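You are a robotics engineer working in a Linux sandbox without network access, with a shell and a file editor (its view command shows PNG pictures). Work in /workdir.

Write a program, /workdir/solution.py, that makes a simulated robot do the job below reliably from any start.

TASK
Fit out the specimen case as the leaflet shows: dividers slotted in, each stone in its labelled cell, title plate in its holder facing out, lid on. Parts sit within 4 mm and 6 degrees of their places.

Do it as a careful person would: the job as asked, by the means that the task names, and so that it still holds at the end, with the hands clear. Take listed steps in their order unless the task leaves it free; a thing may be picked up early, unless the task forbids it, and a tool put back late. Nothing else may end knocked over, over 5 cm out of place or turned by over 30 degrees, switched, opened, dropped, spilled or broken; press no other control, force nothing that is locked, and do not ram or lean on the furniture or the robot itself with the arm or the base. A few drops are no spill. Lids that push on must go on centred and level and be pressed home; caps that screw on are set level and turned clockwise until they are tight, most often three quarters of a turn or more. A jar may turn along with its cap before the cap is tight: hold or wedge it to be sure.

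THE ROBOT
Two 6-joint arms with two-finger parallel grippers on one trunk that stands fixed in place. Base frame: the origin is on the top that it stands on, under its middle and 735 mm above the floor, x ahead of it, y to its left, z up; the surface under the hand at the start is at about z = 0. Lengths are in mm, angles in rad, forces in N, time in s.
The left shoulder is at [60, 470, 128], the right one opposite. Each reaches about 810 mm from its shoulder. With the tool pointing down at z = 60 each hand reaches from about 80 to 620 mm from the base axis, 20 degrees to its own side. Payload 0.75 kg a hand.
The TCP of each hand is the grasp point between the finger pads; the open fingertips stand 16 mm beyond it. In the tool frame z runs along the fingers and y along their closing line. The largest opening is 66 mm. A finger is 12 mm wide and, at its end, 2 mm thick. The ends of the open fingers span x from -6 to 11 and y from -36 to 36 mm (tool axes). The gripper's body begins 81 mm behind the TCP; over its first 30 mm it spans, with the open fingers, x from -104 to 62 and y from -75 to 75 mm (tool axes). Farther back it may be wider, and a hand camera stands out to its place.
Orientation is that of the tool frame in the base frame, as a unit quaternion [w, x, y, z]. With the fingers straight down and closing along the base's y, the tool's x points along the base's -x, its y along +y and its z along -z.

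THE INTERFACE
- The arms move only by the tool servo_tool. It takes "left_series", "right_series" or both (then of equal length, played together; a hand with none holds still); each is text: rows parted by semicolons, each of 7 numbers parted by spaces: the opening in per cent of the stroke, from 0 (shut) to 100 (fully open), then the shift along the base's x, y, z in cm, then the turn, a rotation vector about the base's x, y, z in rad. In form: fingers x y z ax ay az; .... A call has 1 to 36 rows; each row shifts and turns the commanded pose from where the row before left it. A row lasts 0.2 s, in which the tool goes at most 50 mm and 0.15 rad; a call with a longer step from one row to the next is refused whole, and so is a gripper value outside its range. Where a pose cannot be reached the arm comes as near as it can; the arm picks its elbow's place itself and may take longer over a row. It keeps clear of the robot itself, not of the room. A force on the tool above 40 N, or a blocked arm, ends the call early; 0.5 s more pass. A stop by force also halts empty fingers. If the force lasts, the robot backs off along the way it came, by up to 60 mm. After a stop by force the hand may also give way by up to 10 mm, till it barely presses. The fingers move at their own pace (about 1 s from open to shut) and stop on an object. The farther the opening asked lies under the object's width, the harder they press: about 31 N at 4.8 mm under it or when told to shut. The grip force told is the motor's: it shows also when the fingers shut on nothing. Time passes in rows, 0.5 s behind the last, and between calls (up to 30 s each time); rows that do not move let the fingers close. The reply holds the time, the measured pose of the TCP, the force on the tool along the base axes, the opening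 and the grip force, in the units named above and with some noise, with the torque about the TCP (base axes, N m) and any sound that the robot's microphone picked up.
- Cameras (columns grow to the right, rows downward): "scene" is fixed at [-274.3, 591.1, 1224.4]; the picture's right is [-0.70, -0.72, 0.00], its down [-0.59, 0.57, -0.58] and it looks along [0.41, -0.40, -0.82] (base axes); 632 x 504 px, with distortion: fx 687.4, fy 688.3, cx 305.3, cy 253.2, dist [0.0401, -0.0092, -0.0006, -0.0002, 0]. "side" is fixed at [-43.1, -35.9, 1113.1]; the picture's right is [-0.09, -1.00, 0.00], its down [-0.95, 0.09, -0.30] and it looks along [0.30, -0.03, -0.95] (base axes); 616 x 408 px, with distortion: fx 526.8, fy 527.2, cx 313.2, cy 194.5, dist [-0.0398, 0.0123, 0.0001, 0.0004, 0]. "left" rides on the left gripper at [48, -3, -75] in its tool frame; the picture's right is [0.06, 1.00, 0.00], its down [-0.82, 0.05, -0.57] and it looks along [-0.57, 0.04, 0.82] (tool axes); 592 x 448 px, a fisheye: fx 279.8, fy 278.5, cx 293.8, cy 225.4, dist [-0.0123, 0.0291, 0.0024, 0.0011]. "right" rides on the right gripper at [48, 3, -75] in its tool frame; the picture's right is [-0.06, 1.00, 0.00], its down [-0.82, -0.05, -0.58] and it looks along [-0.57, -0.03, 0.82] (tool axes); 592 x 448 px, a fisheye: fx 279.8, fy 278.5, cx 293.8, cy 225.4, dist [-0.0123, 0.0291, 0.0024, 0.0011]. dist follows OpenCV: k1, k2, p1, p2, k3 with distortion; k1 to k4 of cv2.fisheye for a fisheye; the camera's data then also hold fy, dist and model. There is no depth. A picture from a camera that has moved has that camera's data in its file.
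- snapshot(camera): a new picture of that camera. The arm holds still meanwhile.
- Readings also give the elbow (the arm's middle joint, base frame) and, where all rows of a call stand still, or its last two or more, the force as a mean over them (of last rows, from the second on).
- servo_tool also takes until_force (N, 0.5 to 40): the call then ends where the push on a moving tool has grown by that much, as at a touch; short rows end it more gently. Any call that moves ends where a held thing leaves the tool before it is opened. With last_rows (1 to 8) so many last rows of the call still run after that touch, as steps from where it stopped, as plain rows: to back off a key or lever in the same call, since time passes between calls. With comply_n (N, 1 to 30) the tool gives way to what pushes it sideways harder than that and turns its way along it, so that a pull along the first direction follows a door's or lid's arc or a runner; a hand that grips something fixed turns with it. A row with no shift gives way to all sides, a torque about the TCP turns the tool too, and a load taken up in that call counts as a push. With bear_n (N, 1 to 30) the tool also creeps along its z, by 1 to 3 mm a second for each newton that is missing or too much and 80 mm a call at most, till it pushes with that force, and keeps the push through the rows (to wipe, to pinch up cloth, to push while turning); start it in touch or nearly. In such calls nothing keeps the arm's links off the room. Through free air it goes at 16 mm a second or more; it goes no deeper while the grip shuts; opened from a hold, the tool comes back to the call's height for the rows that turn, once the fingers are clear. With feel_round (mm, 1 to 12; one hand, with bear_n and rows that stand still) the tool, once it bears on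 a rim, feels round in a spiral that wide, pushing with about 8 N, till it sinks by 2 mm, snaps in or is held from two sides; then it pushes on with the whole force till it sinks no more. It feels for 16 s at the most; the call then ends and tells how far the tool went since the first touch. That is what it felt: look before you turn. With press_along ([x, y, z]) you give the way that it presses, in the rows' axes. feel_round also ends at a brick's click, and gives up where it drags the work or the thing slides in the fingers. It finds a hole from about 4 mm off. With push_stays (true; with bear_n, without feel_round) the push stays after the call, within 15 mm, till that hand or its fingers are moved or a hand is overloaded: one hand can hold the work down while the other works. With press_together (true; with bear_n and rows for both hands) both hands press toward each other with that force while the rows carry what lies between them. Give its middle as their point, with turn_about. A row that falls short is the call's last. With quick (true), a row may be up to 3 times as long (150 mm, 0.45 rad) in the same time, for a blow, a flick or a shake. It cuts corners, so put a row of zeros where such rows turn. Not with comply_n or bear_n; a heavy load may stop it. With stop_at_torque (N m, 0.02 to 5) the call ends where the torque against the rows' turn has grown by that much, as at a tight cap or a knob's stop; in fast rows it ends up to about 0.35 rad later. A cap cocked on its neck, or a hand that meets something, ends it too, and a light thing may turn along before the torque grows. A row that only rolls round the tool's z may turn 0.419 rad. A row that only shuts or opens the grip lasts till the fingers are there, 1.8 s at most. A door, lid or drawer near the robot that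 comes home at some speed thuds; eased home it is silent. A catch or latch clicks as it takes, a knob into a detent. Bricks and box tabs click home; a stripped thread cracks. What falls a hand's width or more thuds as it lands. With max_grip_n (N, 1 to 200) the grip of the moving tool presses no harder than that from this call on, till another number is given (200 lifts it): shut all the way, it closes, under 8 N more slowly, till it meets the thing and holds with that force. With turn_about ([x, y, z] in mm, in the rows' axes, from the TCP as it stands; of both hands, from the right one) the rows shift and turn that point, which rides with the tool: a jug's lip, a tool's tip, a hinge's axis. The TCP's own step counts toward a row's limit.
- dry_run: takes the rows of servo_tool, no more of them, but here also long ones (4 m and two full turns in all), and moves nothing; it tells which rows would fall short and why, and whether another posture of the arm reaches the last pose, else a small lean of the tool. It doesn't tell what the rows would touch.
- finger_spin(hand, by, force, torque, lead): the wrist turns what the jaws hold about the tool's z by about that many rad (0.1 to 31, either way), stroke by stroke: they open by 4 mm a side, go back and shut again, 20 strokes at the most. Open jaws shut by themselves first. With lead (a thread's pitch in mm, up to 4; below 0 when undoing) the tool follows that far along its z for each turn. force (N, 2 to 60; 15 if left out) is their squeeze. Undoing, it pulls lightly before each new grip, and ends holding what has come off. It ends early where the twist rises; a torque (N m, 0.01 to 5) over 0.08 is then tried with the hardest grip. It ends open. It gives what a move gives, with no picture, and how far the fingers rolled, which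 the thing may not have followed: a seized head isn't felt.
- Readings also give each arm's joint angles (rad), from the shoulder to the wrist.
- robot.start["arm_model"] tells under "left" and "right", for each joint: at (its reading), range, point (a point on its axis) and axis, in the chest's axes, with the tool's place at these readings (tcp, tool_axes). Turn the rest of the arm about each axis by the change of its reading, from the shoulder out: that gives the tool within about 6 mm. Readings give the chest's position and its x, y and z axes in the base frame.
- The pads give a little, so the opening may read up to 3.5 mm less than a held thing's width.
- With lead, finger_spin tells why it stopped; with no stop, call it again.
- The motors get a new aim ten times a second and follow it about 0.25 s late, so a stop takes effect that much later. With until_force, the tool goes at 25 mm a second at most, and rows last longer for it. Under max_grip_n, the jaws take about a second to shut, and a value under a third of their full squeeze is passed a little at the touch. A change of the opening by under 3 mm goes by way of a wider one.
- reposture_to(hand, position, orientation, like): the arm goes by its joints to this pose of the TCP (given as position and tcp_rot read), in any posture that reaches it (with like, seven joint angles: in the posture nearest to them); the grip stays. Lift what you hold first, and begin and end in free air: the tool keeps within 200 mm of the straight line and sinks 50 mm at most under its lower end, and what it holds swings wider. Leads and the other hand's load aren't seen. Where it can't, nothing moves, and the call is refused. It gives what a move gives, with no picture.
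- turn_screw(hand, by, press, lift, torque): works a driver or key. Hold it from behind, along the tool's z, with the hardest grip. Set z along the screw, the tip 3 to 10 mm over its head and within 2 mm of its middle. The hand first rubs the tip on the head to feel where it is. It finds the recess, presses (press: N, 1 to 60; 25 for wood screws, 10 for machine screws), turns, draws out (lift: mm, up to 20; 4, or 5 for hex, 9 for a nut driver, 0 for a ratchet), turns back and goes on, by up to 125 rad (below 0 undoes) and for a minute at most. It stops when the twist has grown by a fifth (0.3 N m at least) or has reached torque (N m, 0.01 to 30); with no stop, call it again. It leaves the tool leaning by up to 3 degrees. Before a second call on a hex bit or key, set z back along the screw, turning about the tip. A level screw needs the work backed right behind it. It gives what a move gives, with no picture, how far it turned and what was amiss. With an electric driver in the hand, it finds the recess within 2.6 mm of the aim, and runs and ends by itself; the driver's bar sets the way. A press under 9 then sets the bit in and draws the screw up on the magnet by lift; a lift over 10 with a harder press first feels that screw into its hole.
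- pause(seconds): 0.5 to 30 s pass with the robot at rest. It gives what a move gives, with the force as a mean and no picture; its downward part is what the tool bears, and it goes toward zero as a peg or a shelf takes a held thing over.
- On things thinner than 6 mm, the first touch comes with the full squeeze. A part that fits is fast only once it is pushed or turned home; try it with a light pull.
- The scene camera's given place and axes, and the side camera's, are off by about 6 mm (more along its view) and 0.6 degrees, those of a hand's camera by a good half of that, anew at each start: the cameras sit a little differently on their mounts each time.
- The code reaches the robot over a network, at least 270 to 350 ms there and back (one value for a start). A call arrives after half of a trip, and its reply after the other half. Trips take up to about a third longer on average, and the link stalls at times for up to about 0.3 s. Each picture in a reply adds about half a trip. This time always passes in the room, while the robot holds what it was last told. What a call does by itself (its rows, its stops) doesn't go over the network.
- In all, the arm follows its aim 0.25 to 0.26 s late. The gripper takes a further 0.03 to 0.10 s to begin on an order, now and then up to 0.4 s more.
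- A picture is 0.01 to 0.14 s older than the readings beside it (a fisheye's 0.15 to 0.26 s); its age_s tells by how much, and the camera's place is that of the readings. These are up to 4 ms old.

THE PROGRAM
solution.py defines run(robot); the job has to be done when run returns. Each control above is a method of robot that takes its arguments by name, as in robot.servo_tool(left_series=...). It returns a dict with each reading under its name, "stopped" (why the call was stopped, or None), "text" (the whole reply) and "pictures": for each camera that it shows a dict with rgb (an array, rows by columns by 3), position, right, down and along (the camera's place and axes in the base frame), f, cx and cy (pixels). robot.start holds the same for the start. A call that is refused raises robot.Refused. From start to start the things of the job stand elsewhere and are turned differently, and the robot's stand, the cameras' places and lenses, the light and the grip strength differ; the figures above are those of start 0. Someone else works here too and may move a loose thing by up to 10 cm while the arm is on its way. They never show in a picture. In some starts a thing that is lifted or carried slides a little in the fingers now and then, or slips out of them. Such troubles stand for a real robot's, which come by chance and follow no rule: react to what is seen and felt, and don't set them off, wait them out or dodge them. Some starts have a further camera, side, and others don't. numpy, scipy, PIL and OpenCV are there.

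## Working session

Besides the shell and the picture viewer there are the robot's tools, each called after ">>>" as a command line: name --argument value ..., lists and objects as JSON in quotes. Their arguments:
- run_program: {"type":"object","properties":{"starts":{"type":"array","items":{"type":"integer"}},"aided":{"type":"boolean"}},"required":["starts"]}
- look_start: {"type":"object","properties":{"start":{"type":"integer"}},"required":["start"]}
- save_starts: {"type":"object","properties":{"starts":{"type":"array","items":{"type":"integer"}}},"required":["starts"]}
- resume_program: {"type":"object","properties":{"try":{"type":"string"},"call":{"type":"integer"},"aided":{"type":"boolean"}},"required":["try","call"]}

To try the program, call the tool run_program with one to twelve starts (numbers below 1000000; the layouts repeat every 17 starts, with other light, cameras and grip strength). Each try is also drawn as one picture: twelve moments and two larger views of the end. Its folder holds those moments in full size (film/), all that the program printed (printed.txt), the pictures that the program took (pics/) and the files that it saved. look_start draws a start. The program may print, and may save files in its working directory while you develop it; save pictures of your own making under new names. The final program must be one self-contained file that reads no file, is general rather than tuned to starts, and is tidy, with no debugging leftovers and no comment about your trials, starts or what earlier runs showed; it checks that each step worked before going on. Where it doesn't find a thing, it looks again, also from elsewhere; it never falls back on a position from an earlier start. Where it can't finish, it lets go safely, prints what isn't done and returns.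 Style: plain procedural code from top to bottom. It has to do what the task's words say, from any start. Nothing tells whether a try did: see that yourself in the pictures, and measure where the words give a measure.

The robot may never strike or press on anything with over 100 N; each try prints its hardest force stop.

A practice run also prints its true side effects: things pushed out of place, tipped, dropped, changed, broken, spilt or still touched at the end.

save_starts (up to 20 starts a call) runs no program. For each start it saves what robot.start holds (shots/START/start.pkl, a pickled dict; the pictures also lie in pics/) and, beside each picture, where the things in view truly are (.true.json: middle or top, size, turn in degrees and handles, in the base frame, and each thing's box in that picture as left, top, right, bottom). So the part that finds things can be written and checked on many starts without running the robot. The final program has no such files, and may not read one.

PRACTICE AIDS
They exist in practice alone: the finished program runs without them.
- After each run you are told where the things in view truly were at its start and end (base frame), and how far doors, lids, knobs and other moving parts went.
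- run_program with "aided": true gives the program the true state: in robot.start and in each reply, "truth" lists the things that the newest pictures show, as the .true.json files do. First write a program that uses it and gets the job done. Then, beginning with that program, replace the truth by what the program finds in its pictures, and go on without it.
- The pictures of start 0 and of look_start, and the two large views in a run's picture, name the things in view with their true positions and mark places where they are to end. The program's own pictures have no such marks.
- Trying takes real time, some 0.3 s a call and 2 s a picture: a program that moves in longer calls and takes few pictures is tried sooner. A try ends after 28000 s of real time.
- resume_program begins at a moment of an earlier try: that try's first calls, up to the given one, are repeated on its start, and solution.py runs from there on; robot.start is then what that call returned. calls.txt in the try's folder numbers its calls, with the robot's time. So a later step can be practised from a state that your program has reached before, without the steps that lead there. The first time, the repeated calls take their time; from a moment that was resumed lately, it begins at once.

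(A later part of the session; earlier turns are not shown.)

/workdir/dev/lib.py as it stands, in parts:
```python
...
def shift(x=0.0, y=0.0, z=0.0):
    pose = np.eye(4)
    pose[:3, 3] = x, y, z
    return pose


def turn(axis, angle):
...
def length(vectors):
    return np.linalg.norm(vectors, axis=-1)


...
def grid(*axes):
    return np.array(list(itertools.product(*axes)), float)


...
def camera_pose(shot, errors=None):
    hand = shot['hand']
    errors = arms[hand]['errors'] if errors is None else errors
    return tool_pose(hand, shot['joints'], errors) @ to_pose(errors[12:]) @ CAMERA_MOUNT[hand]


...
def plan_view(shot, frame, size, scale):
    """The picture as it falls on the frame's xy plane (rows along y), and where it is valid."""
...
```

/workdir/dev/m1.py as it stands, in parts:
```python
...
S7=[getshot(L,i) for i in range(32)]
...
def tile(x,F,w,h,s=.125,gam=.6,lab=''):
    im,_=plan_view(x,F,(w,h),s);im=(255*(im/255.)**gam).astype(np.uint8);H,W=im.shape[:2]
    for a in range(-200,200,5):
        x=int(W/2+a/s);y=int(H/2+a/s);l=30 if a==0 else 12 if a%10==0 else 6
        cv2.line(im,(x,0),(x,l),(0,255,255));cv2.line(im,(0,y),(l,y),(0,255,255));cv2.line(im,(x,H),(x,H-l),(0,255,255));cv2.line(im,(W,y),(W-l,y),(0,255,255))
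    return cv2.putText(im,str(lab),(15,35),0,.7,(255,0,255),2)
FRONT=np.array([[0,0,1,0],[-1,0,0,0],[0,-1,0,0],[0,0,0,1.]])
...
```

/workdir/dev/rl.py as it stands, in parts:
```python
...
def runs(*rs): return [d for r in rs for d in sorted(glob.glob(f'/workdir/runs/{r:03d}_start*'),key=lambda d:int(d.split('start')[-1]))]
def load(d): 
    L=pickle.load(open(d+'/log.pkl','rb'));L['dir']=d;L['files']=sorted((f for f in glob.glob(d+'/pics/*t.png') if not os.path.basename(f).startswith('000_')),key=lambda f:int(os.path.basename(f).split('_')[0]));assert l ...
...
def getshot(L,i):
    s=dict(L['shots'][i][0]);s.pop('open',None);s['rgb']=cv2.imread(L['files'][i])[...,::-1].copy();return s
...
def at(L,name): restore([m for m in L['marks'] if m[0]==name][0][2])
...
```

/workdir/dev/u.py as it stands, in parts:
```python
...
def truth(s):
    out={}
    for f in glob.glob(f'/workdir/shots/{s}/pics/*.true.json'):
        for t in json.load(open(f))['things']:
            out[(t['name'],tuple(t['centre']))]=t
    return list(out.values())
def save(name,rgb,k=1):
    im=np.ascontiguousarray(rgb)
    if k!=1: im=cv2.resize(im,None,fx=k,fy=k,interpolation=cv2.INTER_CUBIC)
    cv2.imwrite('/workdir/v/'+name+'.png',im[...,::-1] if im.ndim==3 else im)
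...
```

```bash
cd /workdir; cat parts/40* parts/45* parts/50* parts/60*
```

```text
# --------------------------------------------------------------------------
# Pictures from the hand cameras
# --------------------------------------------------------------------------

BEST_SIGHT = np.radians(12)     # from the tool's axis: the part of the picture the fingers leave free


def camera_pose(shot, errors=None):
    hand = shot['hand']
    errors = arms[hand]['errors'] if errors is None else errors
    return tool_pose(hand, shot['joints'], errors) @ to_pose(errors[12:]) @ CAMERA_MOUNT[hand]


def project(shot, points):
    """Pixels of points given in the camera's frame."""
    radius = np.hypot(points[..., 0], points[..., 1]) + 1e-9
    angle = np.minimum(np.arctan2(radius, points[..., 2]), 1.5)
    scale = angle * np.polyval(np.r_[shot['dist'][::-1], 1], angle ** 2) / radius
    return points[..., :2] * scale[..., None] * shot['focal'] + shot['centre']


def sample(image, pixels, interpolation=cv2.INTER_LINEAR):
    pixels = pixels.astype(np.float32)
    return cv2.remap(image, pixels[..., 0], pixels[..., 1], interpolation)


def photograph(hand):
    picture = session['robot'].snapshot(camera=hand)['pictures'][hand]
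    return {'hand': hand, 'joints': arms[hand]['joints'], 'rgb': np.array(picture['rgb']),
            'focal': np.array([picture['f'], picture['fy']]), 'dist': np.array(picture['dist']),
            'centre': np.array([picture['cx'], picture['cy']]),
            'arms': {name: (arm['joints'], arm['width']) for name, arm in arms.items()}}


def open_view(shot):
    """Mask of the pixels in which the robot is not in its own way."""
    if 'open' in shot:
        return shot['open']
    hand, to_camera = shot['hand'], inverse(camera_pose(shot))
    mask = np.zeros(shot['rgb'].shape[:2], np.uint8)
    cv2.circle(mask, np.int32(shot['centre']).tolist(), int(1.1 * shot['focal'][0]), 1, -1)
    cv2.rectangle(mask, (0, 0), (mask.shape[1] - 1, mask.shape[0] - 1), 0, 4)

    def cover(points, border):
        outline = cv2.convexHull(np.int32(project(shot, apply(to_camera, points))))
        cv2.fillConvexPoly(mask, outline, 0)
        cv2.polylines(mask, [outline], True, 0, border)

    for name, (joints, width) in shot['arms'].items():
        for side in (-1, 1):
            finger = apply(tool_pose(name, joints), finger_points(width, side))
            for first in range(0, len(finger) - 6, 6):
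                cover(finger[first:first + 12], 5)
            cover(apply(tool_pose(name, joints),
                        grid((-35, 30), side * (width / 2 + np.array([8, 36])), (-50, -74))), 5)
        middles, radii = arm_balls(name, joints, hand_balls(width))
        own = 12 if name == hand else len(radii)
        for middle, radius in zip(middles[0, -own:], radii[-own:]):
            if radius > 0 and apply(to_camera, middle)[2] > radius / 2:
                cover(middle + grid(*[(-0.7, 0.7)] * 3) * radius * 0.9, 1)
    shot['open'] = mask
    return mask


def plan_view(shot, frame, size, scale):
    """The picture as it falls on the frame's xy plane (rows along y), and where it is valid."""
    x, y = np.meshgrid(*[(np.arange(side / scale) - side / scale // 2) * scale for side in size])
    points = apply(inverse(camera_pose(shot)) @ frame, np.dstack([x, y, 0 * x]))
    pixels = project(shot, points)
    valid = sample(open_view(shot), pixels, cv2.INTER_NEAREST) > 0
    return sample(shot['rgb'], pixels).astype(np.float32), valid


def behind(eye, points, boxes, shrink):
    """Which points are hidden from the eye by one of the boxes."""
    rays = (points - eye)[:, None] + 1e-9
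    half = np.maximum(boxes[:, 3:] - shrink, 0.1)
    one, two = (boxes[:, :3] - half - eye) / rays, (boxes[:, :3] + half - eye) / rays
    enter, leave = np.minimum(one, two).max(axis=-1), np.maximum(one, two).min(axis=-1)
    return ((enter < leave) & (enter < 1) & (leave > 0)).any(axis=1)


def hidden(eye, points, skip=()):
    """Which points of the room a known thing hides from the eye."""
    covered = behind(eye, points, FIXTURES, 0)
    for name, thing in things.items():
        if name not in skip:
            back = inverse(thing['pose'])
            covered |= behind(apply(back, eye), apply(back, points), thing['shape']['screens'], 0.3)
    return covered


def view_pose(hand, target, bearing, slant, distance):
    """The tool pose whose camera looks at the target along a bearing, slanted from the plumb."""
    sight = shift(*target) @ turn('z', bearing) @ turn('y', -np.asarray(slant))
    return (sight @ shift(z=distance) @ turn('y', BEST_SIGHT) @ POINTING_DOWN
            @ shift(*-CAMERA_MOUNT[hand][:3, 3]))


def look(hand, target, eye, skip=()):
    """Photograph a point from as near to the wished place as the arm can safely get."""
    wish = np.asarray(eye, float)
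    choices = grid(np.radians(range(0, 360, 15)), np.radians(range(-10, 70, 10)))
    tools = np.vstack([view_pose(hand, target, *choices.T, length(wish - target) * factor)
                       for factor in (1, 1.25, 1.6)])
    joints = joints_for(hand, tools)
    eyes = (tools @ CAMERA_MOUNT[hand])[:, :3, 3]
    cost = (length(eyes - wish) + 8 * np.abs(joints - arms[hand]['joints']).sum(axis=1)
            + 15 * np.abs(joints[:, 5]))
    order = [index for index in np.argsort(cost) if joint_margin(joints[index]) > 0.02]
    for some in np.array_split(order, 1 + len(order) // 24):
        if not len(some):
            break
        roomy = clearance(hand, joints[some], other_arm=bool(arms[OTHER[hand]]['held'])) > 24
        for index in some[roomy]:
            if not hidden(eyes[index], np.array([target], float), skip)[0]:
                travel(hand, joints[index])
                return photograph(hand)
    raise Trouble(f'the {hand} camera cannot get a view')


# --------------------------------------------------------------------------
# The shapes of the job's things
# --------------------------------------------------------------------------

def edges(*corners, closed=False, piece=12, ink=False):
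    """Pieces (middle, half vector, printed or not) of the line through some corners."""
    corners = np.array(corners, float)
    pieces = []
    for start, end in zip(corners, np.roll(corners, -1, axis=0) if closed else corners[1:]):
        count = max(1, round(length(end - start) / piece))
        pieces += [np.r_[start + (end - start) * (index + 0.5) / count,
                         (end - start) * 0.42 / count, ink] for index in range(count)]
    return np.array(pieces)


def rectangle(half_x, half_y, z, **options):
    return edges((half_x, half_y, z), (-half_x, half_y, z), (-half_x, -half_y, z),
                 (half_x, -half_y, z), closed=True, **options)


def circle(x, y, z, radius, count=14, **options):
    angles = np.arange(count) * 2 * np.pi / count
    radius /= np.cos(np.pi / count) ** 0.7
    return edges(*np.c_[x + radius * np.cos(angles), y + radius * np.sin(angles), 0 * angles + z],
                 closed=True, piece=99, **options)


def make_shape(boxes, *edge_lists, screens=None):
    boxes = np.reshape(boxes, (-1, 6))
    return {'boxes': boxes, 'screens': boxes if screens is None else np.reshape(screens, (-1, 6)),
            'edges': np.vstack([np.zeros((0, 7)), *edge_lists])}


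# The case's frame lies on the middle of its card, x away from the plate holder.
CARD_HEIGHT, RIM_HEIGHT, PITCH = 19.4, 41.6, 62.0
CELLS = grid((PITCH, 0, -PITCH), np.array([1.5, 0.5, -0.5, -1.5]) * PITCH, [0])
RING_OFFSET, RING_RADIUS = -3.1, 18.6
# How much each cell's ring darkens the card in red, green and blue.
RING_INKS = np.array([(6, 8, 4), (3, 4, 9), (7, 4, 6), (1, 1, 1), (3, 6.5, 7), (4, 6, 7),
                      (7, 6, 3), (0, 0.5, 9), (1, 1, 1), (1, 9, 4), (1, 1, 1), (1, 5, 9)])
CASE_WALLS = [wall for s in (-1, 1) for wall in (
    box((96 * s, 102 * s), (-133, 133), (-10, RIM_HEIGHT)),
    box((-102, 102), (127 * s, 133 * s), (-10, RIM_HEIGHT)),
    box((91 * s, 96 * s), (-127, 127), (0, 33.6)), box((-96, 96), (122 * s, 127 * s), (0, 33.6)))]
RINGS = make_shape(CASE_WALLS, *[circle(*cell, RING_RADIUS, ink=True) for cell in CELLS])


# --------------------------------------------------------------------------
# Fitting a thing's edges to pictures
# --------------------------------------------------------------------------

def trace(shot, shape, pose, spread, skip):
    """Search across each visible edge piece of a shape for edges in the picture.

    Gives, for each piece, the offsets (pixels) and weights of the edges found, and how a
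    small change of the pose, in units of spread, moves the piece across itself.
    """
    camera = camera_pose(shot)
    to_camera, eye = inverse(camera) @ pose, camera[:3, 3]
    pieces = shape['edges']
    spots = pieces[:, None, :3] + np.linspace(-1, 1, 7)[:, None] * pieces[:, None, 3:6]
    pixels = project(shot, apply(to_camera, spots))
    tangent = pixels[:, -1] - pixels[:, 0]
    seen = sample(open_view(shot), pixels, cv2.INTER_NEAREST).all(axis=1) & (length(tangent) > 2)
    for end in (0, -1):
        seen[seen] = ~(hidden(eye, apply(pose, spots[seen, end]), skip)
                       | behind(apply(inverse(pose), eye), spots[seen, end], shape['screens'], 0.3))
    if not seen.any():
        return None
    pieces, pixels, tangent = pieces[seen], pixels[seen], tangent[seen]
    normal = tangent[:, ::-1] * [1, -1] / length(tangent)[:, None]
    moved = [project(shot, apply(to_camera @ to_pose(nudge), pieces[:, :3]))
             for nudge in np.diag(spread) / 100]
    rates = ((np.array(moved) - pixels[:, 3]) * normal).sum(axis=2).T * 100

    reach = int(np.clip(2.5 * np.percentile(length(rates), 90), 3, 45)) + 4
    offsets = np.arange(-reach, reach + 0.1, 0.5)
    band = (pixels[:, :, None] + normal[:, None, None] * offsets[:, None]).reshape(-1, len(offsets), 2)
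    colours = sample(shot['rgb'].astype(np.float32), band, cv2.INTER_CUBIC)
    colours = colours.reshape(len(pieces), 7, -1, 3).mean(axis=1)
    smooth = cv2.GaussianBlur(colours, (7, 1), 1.1)
    level = cv2.blur(colours.mean(axis=2), (17, 1)) + 12
    step = length(np.roll(smooth, 1, axis=1) - np.roll(smooth, -1, axis=1))
    before, after = np.roll(smooth, 5, axis=1), np.roll(smooth, -5, axis=1)
    line = np.maximum(length(before + after - 2 * smooth) - length(before - after), 0) / 2
    ink = pieces[:, 6:] > 0
    strength = np.where(ink, length(before + after - 2 * smooth), step) / level
    low, high = np.roll(strength, 1, axis=1), np.roll(strength, -1, axis=1)
    peak = (strength > low) & (strength >= high) & (np.abs(offsets) < reach - 2.5)
    peak &= sample(open_view(shot), band[3::7], cv2.INTER_NEAREST) > 0
    place = offsets + 0.25 * (low - high) / np.minimum(low + high - 2 * strength, -1e-6)
    contrast = np.where(ink, line / level, strength) * peak
    best = np.argsort(-contrast, axis=1)[:, :8]
    contrast = np.take_along_axis(contrast, best, axis=1)
    return {'points': pieces[:, :3], 'pixels': pixels[:, 3], 'normal': normal, 'rates': rates,
            'offsets': np.take_along_axis(place * peak, best, axis=1),
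            'weights': contrast ** 2 / (contrast ** 2 + 0.06 ** 2)}


def agreement(offsets, weights, predicted, blur):
    """How well each piece lies on a picture edge, and that edge's offset."""
    match = weights * np.exp(-0.5 * np.minimum((offsets - predicted[..., None]) / blur, 9) ** 2)
    nearest = match.argmax(axis=-1)[..., None]
    return (np.take_along_axis(match, nearest, axis=-1)[..., 0],
            np.take_along_axis(np.broadcast_to(offsets, match.shape), nearest, axis=-1)[..., 0])


def best_change(rates, offsets, weights, done, tries):
    """The change of pose, in units of its spread, that lays the most pieces on edges."""
    guesses = np.zeros((1, 6))
    if tries:
        places = np.arange(-50, 50.1, 0.5)
        table = agreement(offsets[:, None], weights[:, None], places, 1.5)[0]
        table -= cv2.blur(table, (41, 1))
        random = np.random.default_rng(0)
        for scatter in (1.0, 0.3):
            guesses = np.repeat(guesses, tries // len(guesses), axis=0)
            guesses = guesses + scatter * random.normal(size=guesses.shape)
            columns = np.clip(np.rint(guesses @ rates.T * 2).astype(int) + 100, 0, 200)
            score = table[np.arange(len(rates)), columns].sum(axis=1)
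            guesses = guesses[np.argsort(-score)[:16]]
        guesses = np.vstack([guesses, np.zeros(6)])
    for blur in (2, 1.5, 1.2, 1, 0.8, 0.8, 0.8) if tries else (1, 0.8, 0.7, 0.6, 0.6):
        match, target = agreement(offsets, weights, guesses @ rates.T, blur)
        normal = np.einsum('gn,ni,nj->gij', match / blur ** 2, rates, rates) + np.eye(6)
        pull = (match * target / blur ** 2) @ rates - done
        guesses = np.linalg.solve(normal, pull[..., None])[..., 0]
    score = agreement(offsets, weights, guesses @ rates.T, 0.8)[0].sum(axis=1)
    return guesses[np.argmax(score - 0.5 * length(guesses + done) ** 2)]


def fit(shape, pose, shots, spread, skip=(), tries=2400):
    """Lay a shape on the pictures, starting from a pose that is off by about spread.

    The spread is in the shape's axes (3 in mm, 3 in degrees). Gives the pose, the share of
    its visible edges that the pictures confirm, and how many edge pieces that is.
    """
    spread = np.r_[spread[:3], np.radians(spread[3:])] + 1e-4
    done = np.zeros(6)
    for scale, tries in ((1, tries), (0.3, tries // 4), (0.05, 0)):
        traces = [found for shot in shots
                  if (found := trace(shot, shape, pose, spread * scale, skip))]
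        if not traces:
            return pose, 0.0, 0
        rates, offsets, weights = (np.vstack([found[key] for found in traces])
                                   for key in ('rates', 'offsets', 'weights'))
        scale = scale if tries else 1
        rates = rates if tries else rates / 0.05
        change = best_change(rates, offsets, weights, done * scale, tries)
        pose = pose @ to_pose(change * scale * spread)
        done += change * scale
    match = agreement(offsets, weights, rates @ change, 0.9)[0]
    return pose, match.mean(), match.sum()


# --------------------------------------------------------------------------
# Finding the case's card, and learning the arms' errors from its rings
# --------------------------------------------------------------------------

def search_rings(shot, frame, size, angles):
    """Score and pose of the best match of the card's twelve rings round a frame."""
    image, valid = plan_view(shot, frame, size, 1.0)
    image = np.log(cv2.GaussianBlur(image, (0, 0), 0.7) + 10)
    ink = cv2.morphologyEx(image, cv2.MORPH_BLACKHAT, np.ones((5, 5)))
    ink *= (valid / np.maximum(1, ink.max(axis=2) / 0.2))[..., None]
    ink = cv2.resize(ink, None, fx=0.5, fy=0.5, interpolation=cv2.INTER_AREA)
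    rows, columns = ink.shape[:2]
    away = np.hypot(*np.mgrid[-14:15, -14:15]) * 2
    margin, best = 75, (0.0, frame)
    for scale in np.arange(0.88, 1.14, 0.04):
        ring = np.exp(-0.5 * ((away - RING_RADIUS * scale) / 1.5) ** 2)
        disc = 1.0 * (away < (RING_RADIUS + 5) * scale)
        rings = np.maximum(cv2.filter2D(ink, -1, ring / ring.sum() - disc / disc.sum()), 1e-6)
        likeness = (rings / length(rings)[..., None]) @ (RING_INKS.T / length(RING_INKS))
        maps = np.float32(np.sqrt(length(rings))[..., None] * np.exp(15 * (likeness - 1)))
        maps = cv2.blur(cv2.dilate(maps, np.ones((3, 3))), (3, 3))
        maps = [np.pad(layer, margin) for layer in cv2.split(maps)]
        for angle in angles:
            steps = np.rint(apply(turn('z', angle), CELLS) * scale / 2).astype(int) + margin
            total = sum(layer[y:y + rows, x:x + columns] for layer, (x, y, _) in zip(maps, steps))
            _, score, _, (column, row) = cv2.minMaxLoc(total)
            if score > best[0]:
                pose = frame @ shift(2 * column + 0.5 - size[0] / 2, 2 * row + 0.5 - size[1] / 2)
                eye = camera_pose(shot)[:3, 3]
                pose[:3, 3] = eye + (pose[:3, 3] - eye) / scale
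                best = score, pose @ turn('z', angle)
    return best


def sight_rings(shot, card):
    """The points of the rings that a picture shows, with their pixels, or None."""
    pose = search_rings(shot, card, (320, 380), np.radians(np.arange(-9, 10, 3)))[1]
    pose, share, count = fit(RINGS, pose, [shot], (3, 3, 5, 3, 3, 1.5), skip=things)
    if share < 0.55 or count < 35:
        return None
    found = trace(shot, RINGS, pose, np.full(6, 1e-4), things)
    match, offset = agreement(found['offsets'], found['weights'], np.zeros(len(found['rates'])), 0.6)
    good = match > 0.4
    return {'shot': shot, 'pose': pose, 'points': found['points'][good],
            'normal': found['normal'][good],
            'pixels': (found['pixels'] + found['normal'] * offset[:, None])[good]}


def solve_errors(sightings, card):
    """The arms' errors and the card's pose that explain all the sightings of the rings."""
    def unpack(unknowns):
        errors = {hand: unknowns[18 * index:18 * index + 18] * ERROR_SIZE
                  for index, hand in enumerate(HANDS)}
        return errors, card @ shift(*unknowns[36:38] * 30) @ turn('z', unknowns[38] * 0.1)

    def misses(unknowns):
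        errors, pose = unpack(unknowns)
        rows = []
        for seen in sightings:
            shot = seen['shot']
            to_camera = inverse(camera_pose(shot, errors[shot['hand']])) @ pose
            pixels = project(shot, apply(to_camera, seen['points']))
            rows.append(((pixels - seen['pixels']) * seen['normal']).sum(axis=1))
        return np.concatenate(rows + [unknowns])

    unknowns = least_squares(misses, np.zeros(39), loss='soft_l1', f_scale=3, max_nfev=12).x
    unknowns = least_squares(misses, unknowns, loss='cauchy', f_scale=1.5, max_nfev=8).x
    return *unpack(unknowns), np.median(np.abs(misses(unknowns)))


def varied_views(hand, card, count):
    """Joint angles, as unlike each other as can be, from which the card is in view."""
    choices = grid(np.radians(range(0, 360, 15)), np.radians(range(-10, 45, 10)))
    target = card[:3, 3] + (0, 25 * SIDE[hand], 0)
    joints = joints_for(hand, np.vstack([view_pose(hand, target, *choices.T, distance)
                                         for distance in (200, 270)]))
    joints = joints[joint_margin(joints) > 0.08]
    joints = joints[clearance(hand, joints, other_arm=False) > 45]
    chosen = [arms[hand]['joints']]
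    for _ in range(min(count, len(joints))):
        apart = length((joints[:, None] - np.array(chosen)) * [2, 2, 1.5, 1.5, 1.5, 0.5])
        chosen.append(joints[apart.min(axis=1).argmax()])
    return sorted(chosen[1:], key=lambda angles: angles[5])


# Places for the camera in a look over the table: x, distance from the middle, bearing inward.
SURVEY = ((150, 110, 0), (320, 80, 0), (260, 280, 0), (490, 400, -30), (560, 500, 90),
          (400, 250, 100), (260, 440, 135), (260, 170, 135))


def survey(hand, height=320):
    shots = []
    for x, y, bearing in SURVEY:
        eye = x, y * SIDE[hand], height
        joints = joints_for(hand, view_pose(hand, eye, -np.radians(bearing) * SIDE[hand], 0.1, 0))
        if joint_margin(joints) > 0 and clearance(hand, joints, other_arm=False)[0] > 20:
            travel(hand, joints)
            shots.append(photograph(hand))
    return shots


def calibrate(shots):
    """Find the card in the survey, view it from all sides and learn the arms' errors."""
    table = shift(400, 0, CARD_HEIGHT)
    facing = sorted(shots, key=lambda shot: -plan_view(shot, table, (300, 400), 10)[1].sum())
    card = max((search_rings(shot, table, (600, 700), np.radians(range(-180, 180, 4)))
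                for shot in facing[:3]), key=lambda found: found[0])[1]
    card[2, 3] = CARD_HEIGHT
    sightings = []
    for hand in HANDS:
        rest(OTHER[hand])
        for joints in varied_views(hand, card, 8):
            travel(hand, joints)
            shots.append(photograph(hand))
            sightings.append(sight_rings(shots[-1], card))
    sightings = [seen for seen in sightings + [sight_rings(shot, card) for shot in facing[:4]] if seen]
    errors, card, miss = solve_errors(sightings, card)
    counts = [sum(seen['shot']['hand'] == hand for seen in sightings) for hand in HANDS]
    print('calibration', counts, miss)
    if min(counts) < 5 or miss > 0.5:
        raise Trouble('the rings on the card of the case were not seen well enough')
    for hand in HANDS:
        arms[hand]['errors'] = errors[hand]
    for shot in shots:
        shot.pop('open', None)
    return card
```

```bash
cd /workdir/dev; cat build.py devlog.py rl.py u.py x1.py s1.py s2.py r4.py m1.py
```

```text
"""build.py [extra files...] -> ../solution.py from parts (+ dev extras); also lib.py for offline use"""
import sys,glob
src=''.join(open(f).read() for f in sorted(glob.glob('/workdir/parts/*.py')))
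open('/workdir/dev/lib.py','w').write(src)
if sys.argv[1:]!=['lib']:
    open('/workdir/solution.py','w').write(src.rstrip()+'\n'+''.join('\n\n'+open(f).read() for f in sys.argv[1:]))
# ---- development wrapper ----
import pickle as _pk, copy as _cp, time as _tm, traceback as _tb
np.set_printoptions(suppress=True, linewidth=200, precision=2)
LOG = dict(calls=[], shots=[], marks=[], notes=[])
class _Proxy:
    def __init__(s, r): s._r = r; s.start = r.start; s.Refused = r.Refused
    def __getattr__(s, n):
        f = getattr(s._r, n)
        def call(**k):
            r = f(**k)
            LOG['calls'].append((n, k, {a: b for a, b in r.items() if a != 'pictures'}))
            if r.get('stopped'): print('   [%d] stopped: %s' % (_n(), r['stopped']))
            t = r.get('text', '')
            for line in t.splitlines():
                if any(w in line.lower() for w in ('reach', 'sound', 'heard', 'thud', 'click')): print('   [%d] %s' % (_n(), line[:200]))
            return r
        return call
_BASE = [0]
def _n(): return _BASE[0] + len(LOG['calls'])
def _state(): return _cp.deepcopy(dict(arms=arms, things={k: {a: b for a, b in v.items() if a != 'shots'} for k, v in things.items()}, session={k: v for k, v in session.items() if k not in ('robot', 'shots')}))
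def mark(name): LOG['marks'].append((name, _n(), _state())); print('== [%d] %s  (cpu %.0f)' % (_n(), name, _tm.process_time())); _dump()
def _dump(): _pk.dump(LOG, open('log.pkl', 'wb'))
_photo = photograph
def photograph(hand):
    s = _photo(hand); s['call'] = _n()
    LOG['shots'].append(({k: v for k, v in s.items() if k != 'rgb'}, _state()))
    return s
_run = run
def run(robot):
    LOG['start'] = {a: b for a, b in robot.start.items() if a != 'pictures'}
    try: _run(_Proxy(robot))
    except Exception: print(_tb.format_exc())
    finally: mark('end')
"""offline access to a run's log"""
import pickle,glob,os,copy,time,json,numpy as np,cv2,u,lib
from lib import *
np.set_printoptions(suppress=True,linewidth=220,precision=2)
def rundir(r,s=None): return sorted(glob.glob(f'/workdir/runs/{r:03d}_start{"*" if s is None else s}'))[0]
def runs(*rs): return [d for r in rs for d in sorted(glob.glob(f'/workdir/runs/{r:03d}_start*'),key=lambda d:int(d.split('start')[-1]))]
def load(d): 
    L=pickle.load(open(d+'/log.pkl','rb'));L['dir']=d;L['files']=sorted((f for f in glob.glob(d+'/pics/*t.png') if not os.path.basename(f).startswith('000_')),key=lambda f:int(os.path.basename(f).split('_')[0]));assert len(L['files'])>=len(L['shots']);return L
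def restore(st):
    st=copy.deepcopy(st)
    for k,v in (('arms',arms),('things',things),('session',session)): v.clear();v.update(st[k])
def getshot(L,i):
    s=dict(L['shots'][i][0]);s.pop('open',None);s['rgb']=cv2.imread(L['files'][i])[...,::-1].copy();return s
def shot_at(L,call): return [i for i,(s,_) in enumerate(L['shots']) if s['call']==call][0]
def at(L,name): restore([m for m in L['marks'] if m[0]==name][0][2])
def draw(shot,items,k=1,gam=.7):
    im=(255*(shot['rgb']/255.)**gam).astype(np.uint8)
    if k!=1: im=cv2.resize(im,None,fx=k,fy=k,interpolation=cv2.INTER_CUBIC)
    cam=camera_pose(shot)
    for shape,pose,col in items:
        e=shape['edges'];ok=~behind(apply(inverse(pose),cam[:3,3]),e[:,:3],shape['screens'],.3)
        for a,b in zip(*[(project(shot,apply(inverse(cam)@pose,e[ok,:3]+s*e[ok,3:6]*.7))+.5)*k-.5 for s in (-1,1)]):
            cv2.line(im,np.int32(a*16).tolist(),np.int32(b*16).tolist(),col,1,cv2.LINE_AA,4)
    return im
def rel(a,b): return gap(np.eye(4),inverse(a)@b)*[1,1,1,57.3,57.3,57.3]
def vec(T): return rel(np.eye(4),T)
import pickle, json, numpy as np, cv2, glob, os
def load(s): return pickle.load(open(f'/workdir/shots/{s}/start.pkl','rb'))
def truth(s):
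    out={}
    for f in glob.glob(f'/workdir/shots/{s}/pics/*.true.json'):
        for t in json.load(open(f))['things']:
            out[(t['name'],tuple(t['centre']))]=t
    return list(out.values())
def save(name,rgb,k=1):
    im=np.ascontiguousarray(rgb)
    if k!=1: im=cv2.resize(im,None,fx=k,fy=k,interpolation=cv2.INTER_CUBIC)
    cv2.imwrite('/workdir/v/'+name+'.png',im[...,::-1] if im.ndim==3 else im)
def grid(ims,n):
    h=max(i.shape[0] for i in ims);w=max(i.shape[1] for i in ims)
    rows=(len(ims)+n-1)//n
    o=np.zeros((rows*h,n*w,3),np.uint8)
    for k,i in enumerate(ims):
        if i.ndim==2:i=np.dstack([i]*3)
        o[k//n*h:k//n*h+i.shape[0],k%n*w:k%n*w+i.shape[1]]=i
    return o
def run(robot):
    session['robot'] = robot
    for hand in HANDS: arms[hand] = dict(errors=np.zeros(18), held=None, opening=66)
    take_readings(robot.start)
    things['leaflet'] = dict(pose=np.eye(4), shape=make_shape([box((495,700),(-260,260),(0,310))], screens=[]))
    things['low'] = dict(pose=np.eye(4), shape=make_shape([box((200,700),(-600,600),(0,45))], screens=[]))
    shots = []
    for hand in HANDS:
        rest(OTHER[hand]); shots += survey(hand)
    mark('survey')
    card = calibrate(shots); session['card'] = card; mark('calibrated')
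    rng = np.random.default_rng(int(robot.start['left_position'][0]*10))
    hand = 'right'
    for k in range(3):
        while True:
            T = shift(rng.uniform(200,420), rng.uniform(-400,0), 130) @ turn('z', rng.uniform(-1,1.5)) @ turn('y', rng.uniform(-.5,.2)) @ POINTING_DOWN
            if joint_margin(joints_for(hand,T))>.1 and clearance(hand,joints_for(hand,T))[0]>20: break
        e = lambda T: gap(tool_pose(hand), T) * [1,1,1,1e3,1e3,1e3]
        travel(hand, joints_for(hand, T)); E=[e(T)]
        for i in range(3): follow(hand, [joints_for(hand, T)], boost=.85); E.append(e(T))
        T = shift(z=-40) @ T; slide(hand, T, 10); E.append(e(T))
        follow(hand, [joints_for(hand, T)], boost=.85); E.append(e(T))
        LOG['notes'].append(np.array(E))
from rl import *
TOP=np.array([[0,-1,0,0],[-1,0,0,0],[0,0,-1,0],[0,0,0,1.]])
def truthof(d): return {t['name']:t for t in u.truth(int(d.split('start')[-1])%17)}
if __name__=='__main__':
  rows={n:[] for n in ('pyrite cube','quartz crystal','fossil ammonite','obsidian stone','rose quartz','sulphur lump')}
  for d in runs(7):
    L=load(d);at(L,'calibrated');S=[getshot(L,i) for i in range(16)];T=truthof(d)
    for n in rows:
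        c=T[n]['centre'];V=[]
        for x in S:
            im,v=plan_view(x,shift(*c)@TOP,(72,72),.75)
            if v[24:72,24:72].all(): V.append((length(camera_pose(x)[:3,3]-c),im))
        V.sort(key=lambda v:v[0]);rows[n]+=[np.uint8(v[1]) for v in (V+[(0,im*0)]*2)[:2]]
  u.save('a',u.grid(sum(rows.values(),[]),18))
from s1 import *
MIX=np.float32([[1,-1,0],[0,-1,1],[1/3,1/3,1/3]])
def tones(im): return np.log(im+8)@MIX.T
F={}
for d in runs(7):
    L=load(d);at(L,'calibrated');S=[getshot(L,i) for i in range(32)];T=truthof(d);card=session['card'];W={}
    for h in HANDS:
        w=[]
        for x in S[16:]:
            if x['hand']!=h: continue
            im,v=plan_view(x,card,(120,180),3);w.append(np.median(tones(im)[v],0))
        W[h]=np.median(w,0);print(d[-6:],h,W[h],np.std(w,0),end=' | ')
    print()
    for n in T:
        if 'div' in n or 'case' in n: continue
        c=T[n]['centre']
        for x in S[:16]:
            im,v=plan_view(x,shift(*c)@TOP,(72,72),1)
            e=camera_pose(x)[:3,3]-c
            if v[24:48,24:48].all() and np.hypot(*e[:2])<260:
                t=tones(im)-W[x['hand']]*[1,1,0];r=np.hypot(*np.mgrid[-36:36,-36:36]);a=np.median(t[r<9],0);b=np.median(t[(r>27)&(r<35)&v],0)
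                k='mat' if b[0]<0 else 'wood';F.setdefault(k,[]).append(b);F.setdefault(n+' '+k,[]).append(np.r_[a[:2],a[2]-b[2],a[:2]-b[:2]])
for n in sorted(F): print('%-24s'%n,len(F[n]),np.median(F[n],0),np.std(F[n],0))
from rl import *
N=[]
for d in runs(7):
    L=load(d);at(L,'calibrated');N+=L['notes'];print(len(L['files']),len(L['shots']),vec(session['card']))
N=np.array(N);print(np.sqrt((N**2).mean(0)));print(np.abs(N).max(0));print(N.mean(0));print(N[:2])
def mosaic(shots,z,s=1.):
    acc=0;w=0
    for x in shots:
        im,v=plan_view(x,shift(350,0,z)@turn('z',-np.pi/2)@turn('x',np.pi),(1300,800),s)
        eye=camera_pose(x)[:3,3];yy,xx=np.mgrid[:im.shape[0],:im.shape[1]]*s
        dd=np.hypot(750-yy-eye[0],650-xx-eye[1]);k=v*np.exp(-dd/25.);acc=acc+im*k[...,None];w=w+k
    return (255*(acc/(w[...,None]+1e-30)/255)**.75).astype(np.uint8)
L=load(runs(7)[4]);at(L,'calibrated');S=[getshot(L,i) for i in range(16)]
u.save('a',mosaic(S,15));u.save('b',u.grid([x['rgb'] for x in S[8:]],4),.8)
from rl import *
from r1 import mkshot
L=load(runs(7)[0]);at(L,'calibrated');things.clear();card=session['card'];case=card@shift(3.1)
S7=[getshot(L,i) for i in range(32)]
L4=pickle.load(open('../runs/004_start0/log.pkl','rb'))
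S=[mkshot(e['c'],e['pic'],e['r']) for e in L4 if e['kind']=='pic']
def tile(x,F,w,h,s=.125,gam=.6,lab=''):
    im,_=plan_view(x,F,(w,h),s);im=(255*(im/255.)**gam).astype(np.uint8);H,W=im.shape[:2]
    for a in range(-200,200,5):
        x=int(W/2+a/s);y=int(H/2+a/s);l=30 if a==0 else 12 if a%10==0 else 6
        cv2.line(im,(x,0),(x,l),(0,255,255));cv2.line(im,(0,y),(l,y),(0,255,255));cv2.line(im,(x,H),(x,H-l),(0,255,255));cv2.line(im,(W,y),(W-l,y),(0,255,255))
    return cv2.putText(im,str(lab),(15,35),0,.7,(255,0,255),2)
FRONT=np.array([[0,0,1,0],[-1,0,0,0],[0,-1,0,0],[0,0,0,1.]])
TOP=np.array([[0,-1,0,0],[-1,0,0,0],[0,0,-1,0],[0,0,0,1.]])
if __name__=='__main__':
    for k in (0,2,3,4,6,25): 
        g=sight_rings(S[k],card);print(k,g and rel(card,g['pose']))
    u.save('a',u.grid([tile(S[k],case@shift(-108,0,20)@FRONT,100,60,lab=k) for k in (4,5)]+[tile(S[k],case@shift(-105,0,30)@TOP,100,40,lab=k) for k in (0,3)],2))
```

```bash
cd /workdir/dev; cat > /tmp/a.py <<'E'
import sys; sys.path.insert(0,'/workdir/dev')
from rl import *
def mosaic(shots,z,s=1.):
    acc=0;w=0
    for x in shots:
        im,v=plan_view(x,shift(350,0,z)@turn('z',-np.pi/2)@turn('x',np.pi),(1300,800),s)
        eye=camera_pose(x)[:3,3];yy,xx=np.mgrid[:im.shape[0],:im.shape[1]]*s
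        dd=np.hypot(750-yy-eye[0],650-xx-eye[1]);k=v*np.exp(-dd/25.);acc=acc+im*k[...,None];w=w+k
    return (255*(acc/(w[...,None]+1e-30)/255)**.75).astype(np.uint8)
L=load(runs(7)[3]);at(L,'calibrated');S=[getshot(L,i) for i in range(16)]
u.save('a',mosaic(S,15))
for s in (0,3,6):
  for t in sorted(u.truth(s),key=lambda t:t['name']): print(s,{k:v for k,v in t.items() if k not in ('box',)})
E
python /tmp/a.py | cut -c1-200 | head -20
```

```text
0 {'name': 'amethyst cluster', 'centre': [227.0, -268.0, 23.0], 'size': [36.0, 30.0, 27.0], 'yaw': -27.0, 'tilt': 0, 'foot_top_z': [9.0, 36.0]}
0 {'name': 'fossil ammonite', 'centre': [242.0, -517.0, 8.0], 'size': [38.0, 37.0, 16.0], 'yaw': -178.0, 'tilt': 0, 'foot_top_z': [0.0, 17.0]}
0 {'name': 'jasper pebble', 'centre': [296.0, -396.0, 21.0], 'size': [34.0, 28.0, 23.0], 'yaw': -148.0, 'tilt': 0, 'foot_top_z': [9.0, 32.0]}
0 {'name': 'long divider', 'centre': [250.0, 295.0, 22.0], 'size': [253.0, 4.0, 26.0], 'yaw': -90.0, 'tilt': 0, 'foot_top_z': [9.0, 35.0]}
0 {'name': 'long divider', 'centre': [305.0, 295.0, 22.0], 'size': [253.0, 4.0, 26.0], 'yaw': -90.0, 'tilt': 0, 'foot_top_z': [9.0, 35.0]}
0 {'name': 'malachite pebble', 'centre': [393.0, -181.0, 20.0], 'size': [38.0, 29.0, 21.0], 'yaw': 89.0, 'tilt': 0, 'foot_top_z': [9.0, 30.0]}
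0 {'name': 'obsidian stone', 'centre': [130.0, -205.0, 11.0], 'size': [38.0, 27.0, 22.0], 'yaw': -28.0, 'tilt': 0, 'foot_top_z': [0.0, 22.0]}
0 {'name': 'pyrite cube', 'centre': [429.0, -516.0, 13.0], 'size': [26.0, 24.0, 25.0], 'yaw': -108.0, 'tilt': 0, 'foot_top_z': [0.0, 25.0]}
0 {'name': 'quartz crystal', 'centre': [171.0, -3.0, 10.0], 'size': [43.0, 23.0, 20.0], 'yaw': -170.0, 'tilt': 0, 'foot_top_z': [0.0, 20.0]}
0 {'name': 'rose quartz', 'centre': [115.0, -344.0, 13.0], 'size': [32.0, 30.0, 25.0], 'yaw': 49.0, 'tilt': 0, 'foot_top_z': [0.0, 25.0]}
0 {'name': 'short divider', 'centre': [520.0, -300.0, 22.0], 'size': [191.0, 4.0, 26.0], 'yaw': -90.0, 'tilt': 0, 'foot_top_z': [9.0, 35.0]}
0 {'name': 'short divider', 'centre': [480.0, -300.0, 22.0], 'size': [191.0, 4.0, 26.0], 'yaw': -90.0, 'tilt': 0, 'foot_top_z': [9.0, 35.0]}
0 {'name': 'short divider', 'centre': [440.0, -300.0, 22.0], 'size': [191.0, 4.0, 26.0], 'yaw': -90.0, 'tilt': 0, 'foot_top_z': [9.0, 35.0]}
0 {'name': 'sodalite stone', 'centre': [378.0, -260.0, 22.0], 'size': [35.0, 30.0, 25.0], 'yaw': -168.0, 'tilt': 0, 'foot_top_z': [9.0, 34.0]}
0 {'name': 'specimen case', 'centre': [397.0, 0.0, 35.0], 'size': [266.0, 211.0, 52.0], 'yaw': -90.0, 'tilt': 0, 'foot_top_z': [9.0, 61.0]}
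0 {'name': 'sulphur lump', 'centre': [235.0, 1.0, 22.0], 'size': [33.0, 30.0, 26.0], 'yaw': -3.0, 'tilt': 0, 'foot_top_z': [9.0, 35.0]}
3 {'name': 'amethyst cluster', 'centre': [179.0, -185.0, 14.0], 'size': [36.0, 30.0, 27.0], 'yaw': -31.0, 'tilt': 0, 'foot_top_z': [0.0, 27.0]}
3 {'name': 'fossil ammonite', 'centre': [214.0, -380.0, 15.0], 'size': [38.0, 37.0, 16.0], 'yaw': -111.0, 'tilt': 24, 'foot_top_z': [-2.0, 33.0]}
3 {'name': 'jasper pebble', 'centre': [389.0, -412.0, 21.0], 'size': [34.0, 28.0, 23.0], 'yaw': -149.0, 'tilt': 0, 'foot_top_z': [9.0, 32.0]}
3 {'name': 'long divider', 'centre': [250.0, 245.0, 22.0], 'size': [253.0, 4.0, 26.0], 'yaw': -90.0, 'tilt': 0, 'foot_top_z': [9.0, 35.0]}
```

View /workdir/start0/pics/000_scene.png

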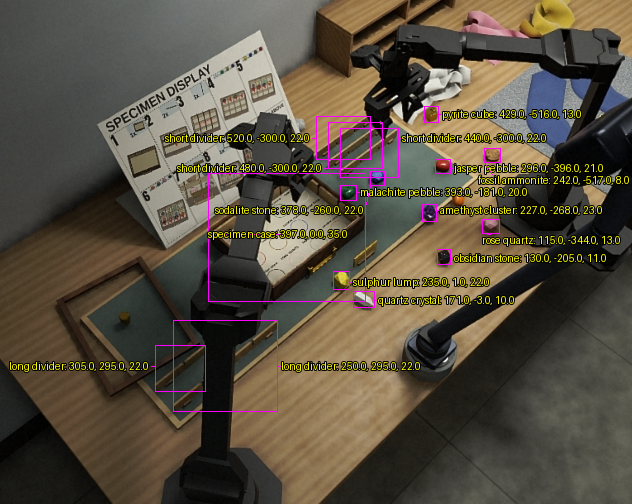

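View /workdir/v/a.png

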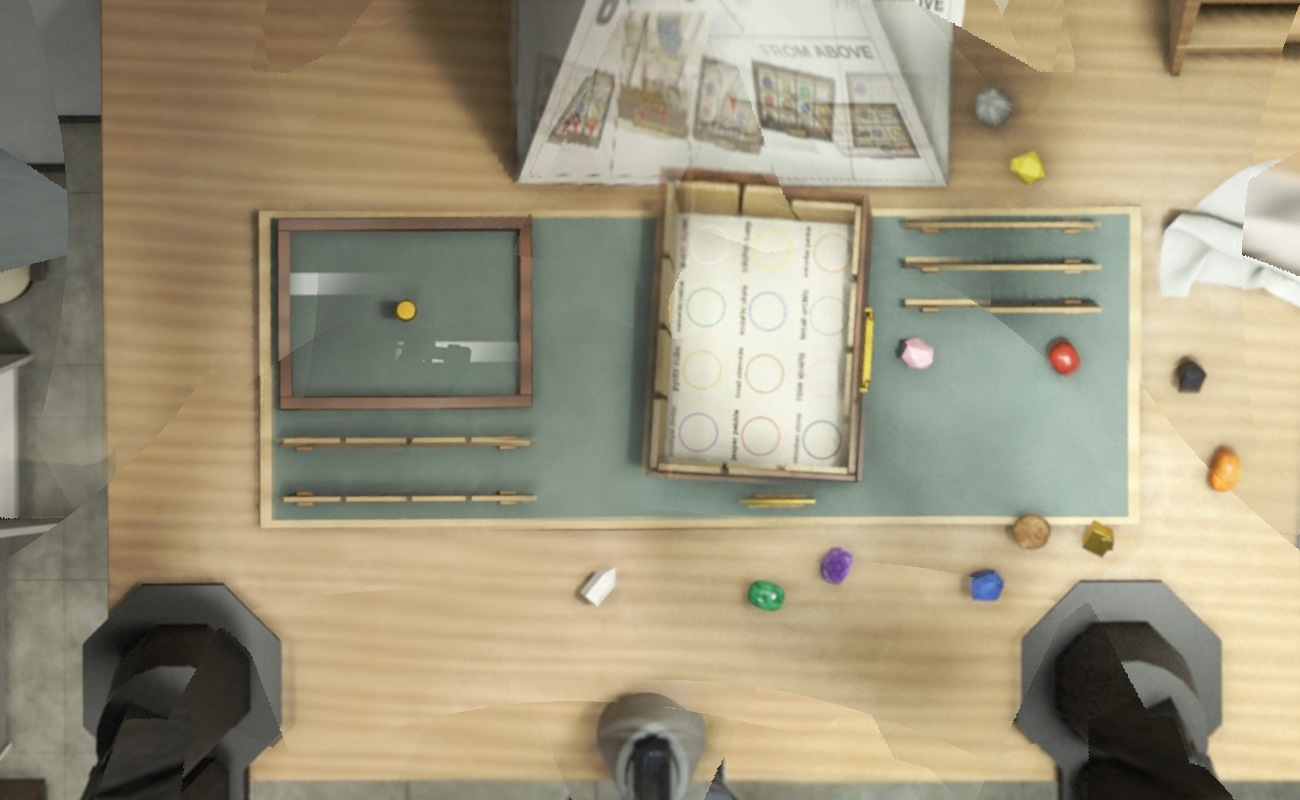

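```bash
cd /workdir/dev; cat > /tmp/a.py <<'E'
import sys; sys.path.insert(0,'/workdir/dev')
from m1 import *
ims=[]
for F,w,h in ((shift(250-2,295,22)@FRONT,280,50),(shift(440-2,-300,22)@FRONT,280,50)):
    c=[]
    for k,x in enumerate(S+S7):
        im,v=plan_view(x,F,(w,h),4);e=camera_pose(x)[:3,3]-F[:3,3]
        if v.mean()>.7 and e[0]<0: c.append((-e[0]/length(e)**2,k))
    c.sort(reverse=True);print(c[:3])
    ims+=[tile((S+S7)[k],F,w,h,.25,lab=k) for _,k in c[:2]]
u.save('a',u.grid(ims,1))
u.save('b',u.grid([S7[k]['rgb'] for k in (3,5,8,13)],2))
E
python /tmp/a.py
```

```text
[(np.float64(0.0011026397262637608), 33), (np.float64(0.0003678270968273987), 45), (np.float64(0.0003587158000166694), 35)]
[(np.float64(0.0029245831755437377), 16), (np.float64(0.002151259745690414), 21), (np.float64(0.0018250629229057394), 17)]
```

View /workdir/v/a.png

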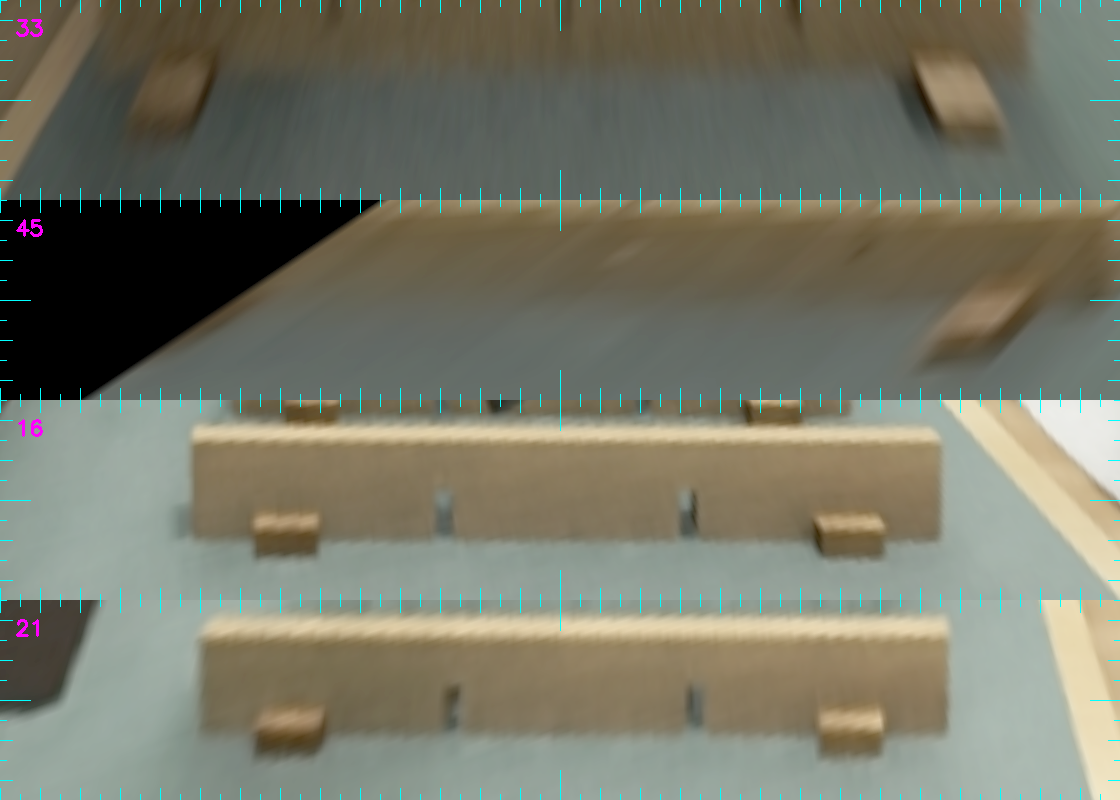

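View /workdir/v/b.png

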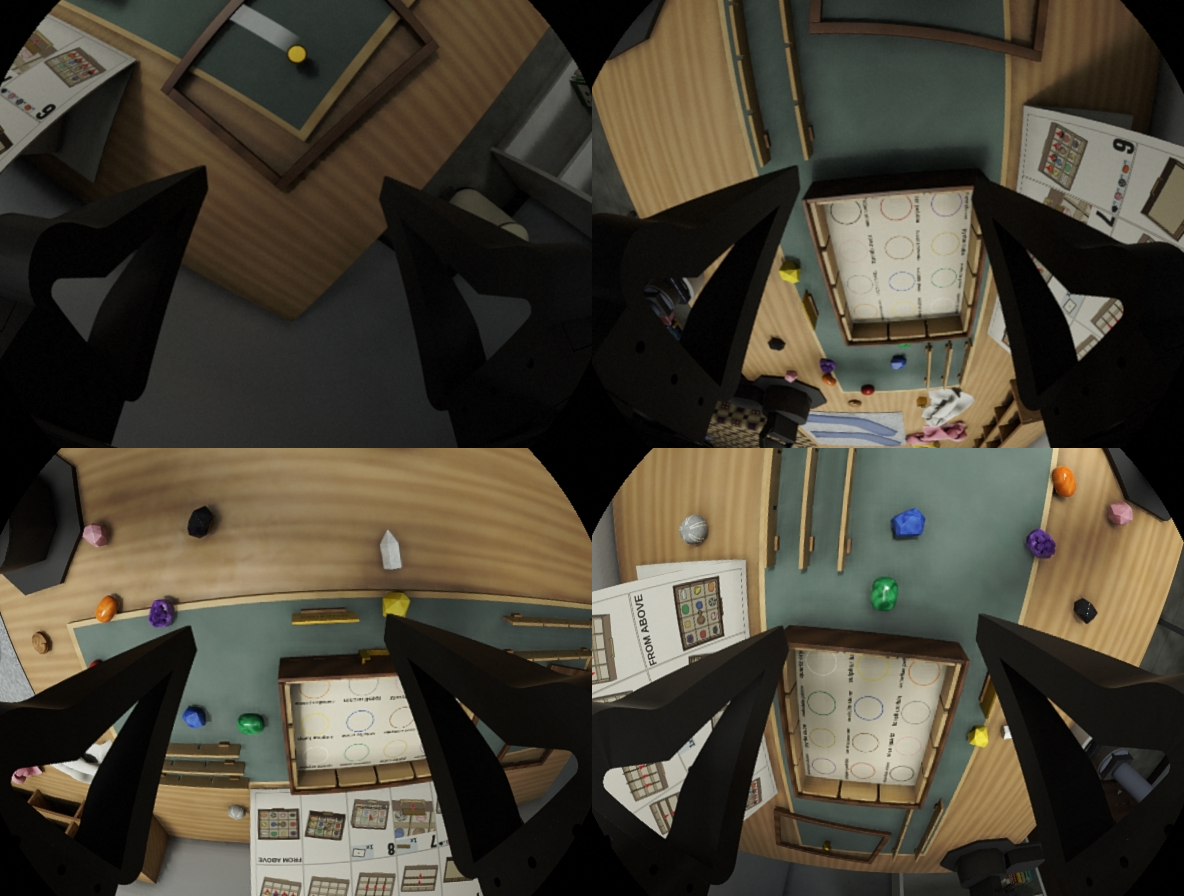

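```bash
cd /workdir/dev; cat > /tmp/a.py <<'E'
import sys; sys.path.insert(0,'/workdir/dev')
from rl import *
p=u.load(0)['pictures']['scene']
def ray(px):
    K=np.array([[p['f'],0,p['cx']],[0,p['fy'],p['cy']],[0,0,1]])
    x,y=cv2.undistortPoints(np.float64([[px]]),K,np.array(p['dist'],float))[0,0]
    return np.array(p['position']),x*np.array(p['right'])+y*np.array(p['down'])+np.array(p['along'])
o,d=ray((163,248));B=o+d*(-o[2]/d[2]);print(B)
o,d=ray((98,125));
for dy in (-10,0,10):
    T=o+d*((B[1]+dy-o[1])/d[1]);o2,d2=ray((263,30));print(T,o2+d2*((T[2]-o2[2])/d2[2]))
u.save('a',u.grid([u.load(s)['pictures']['scene']['rgb'] for s in range(9,17)],4),.6)
E
python /tmp/a.py
```

```text
[573.74 202.42   0.  ]
[725.19 192.42 255.03] [ 719.3  -241.58  255.03]
[700.12 202.42 279.34] [ 694.37 -220.69  279.34]
[675.05 212.42 303.66] [ 669.45 -199.81  303.66]
```

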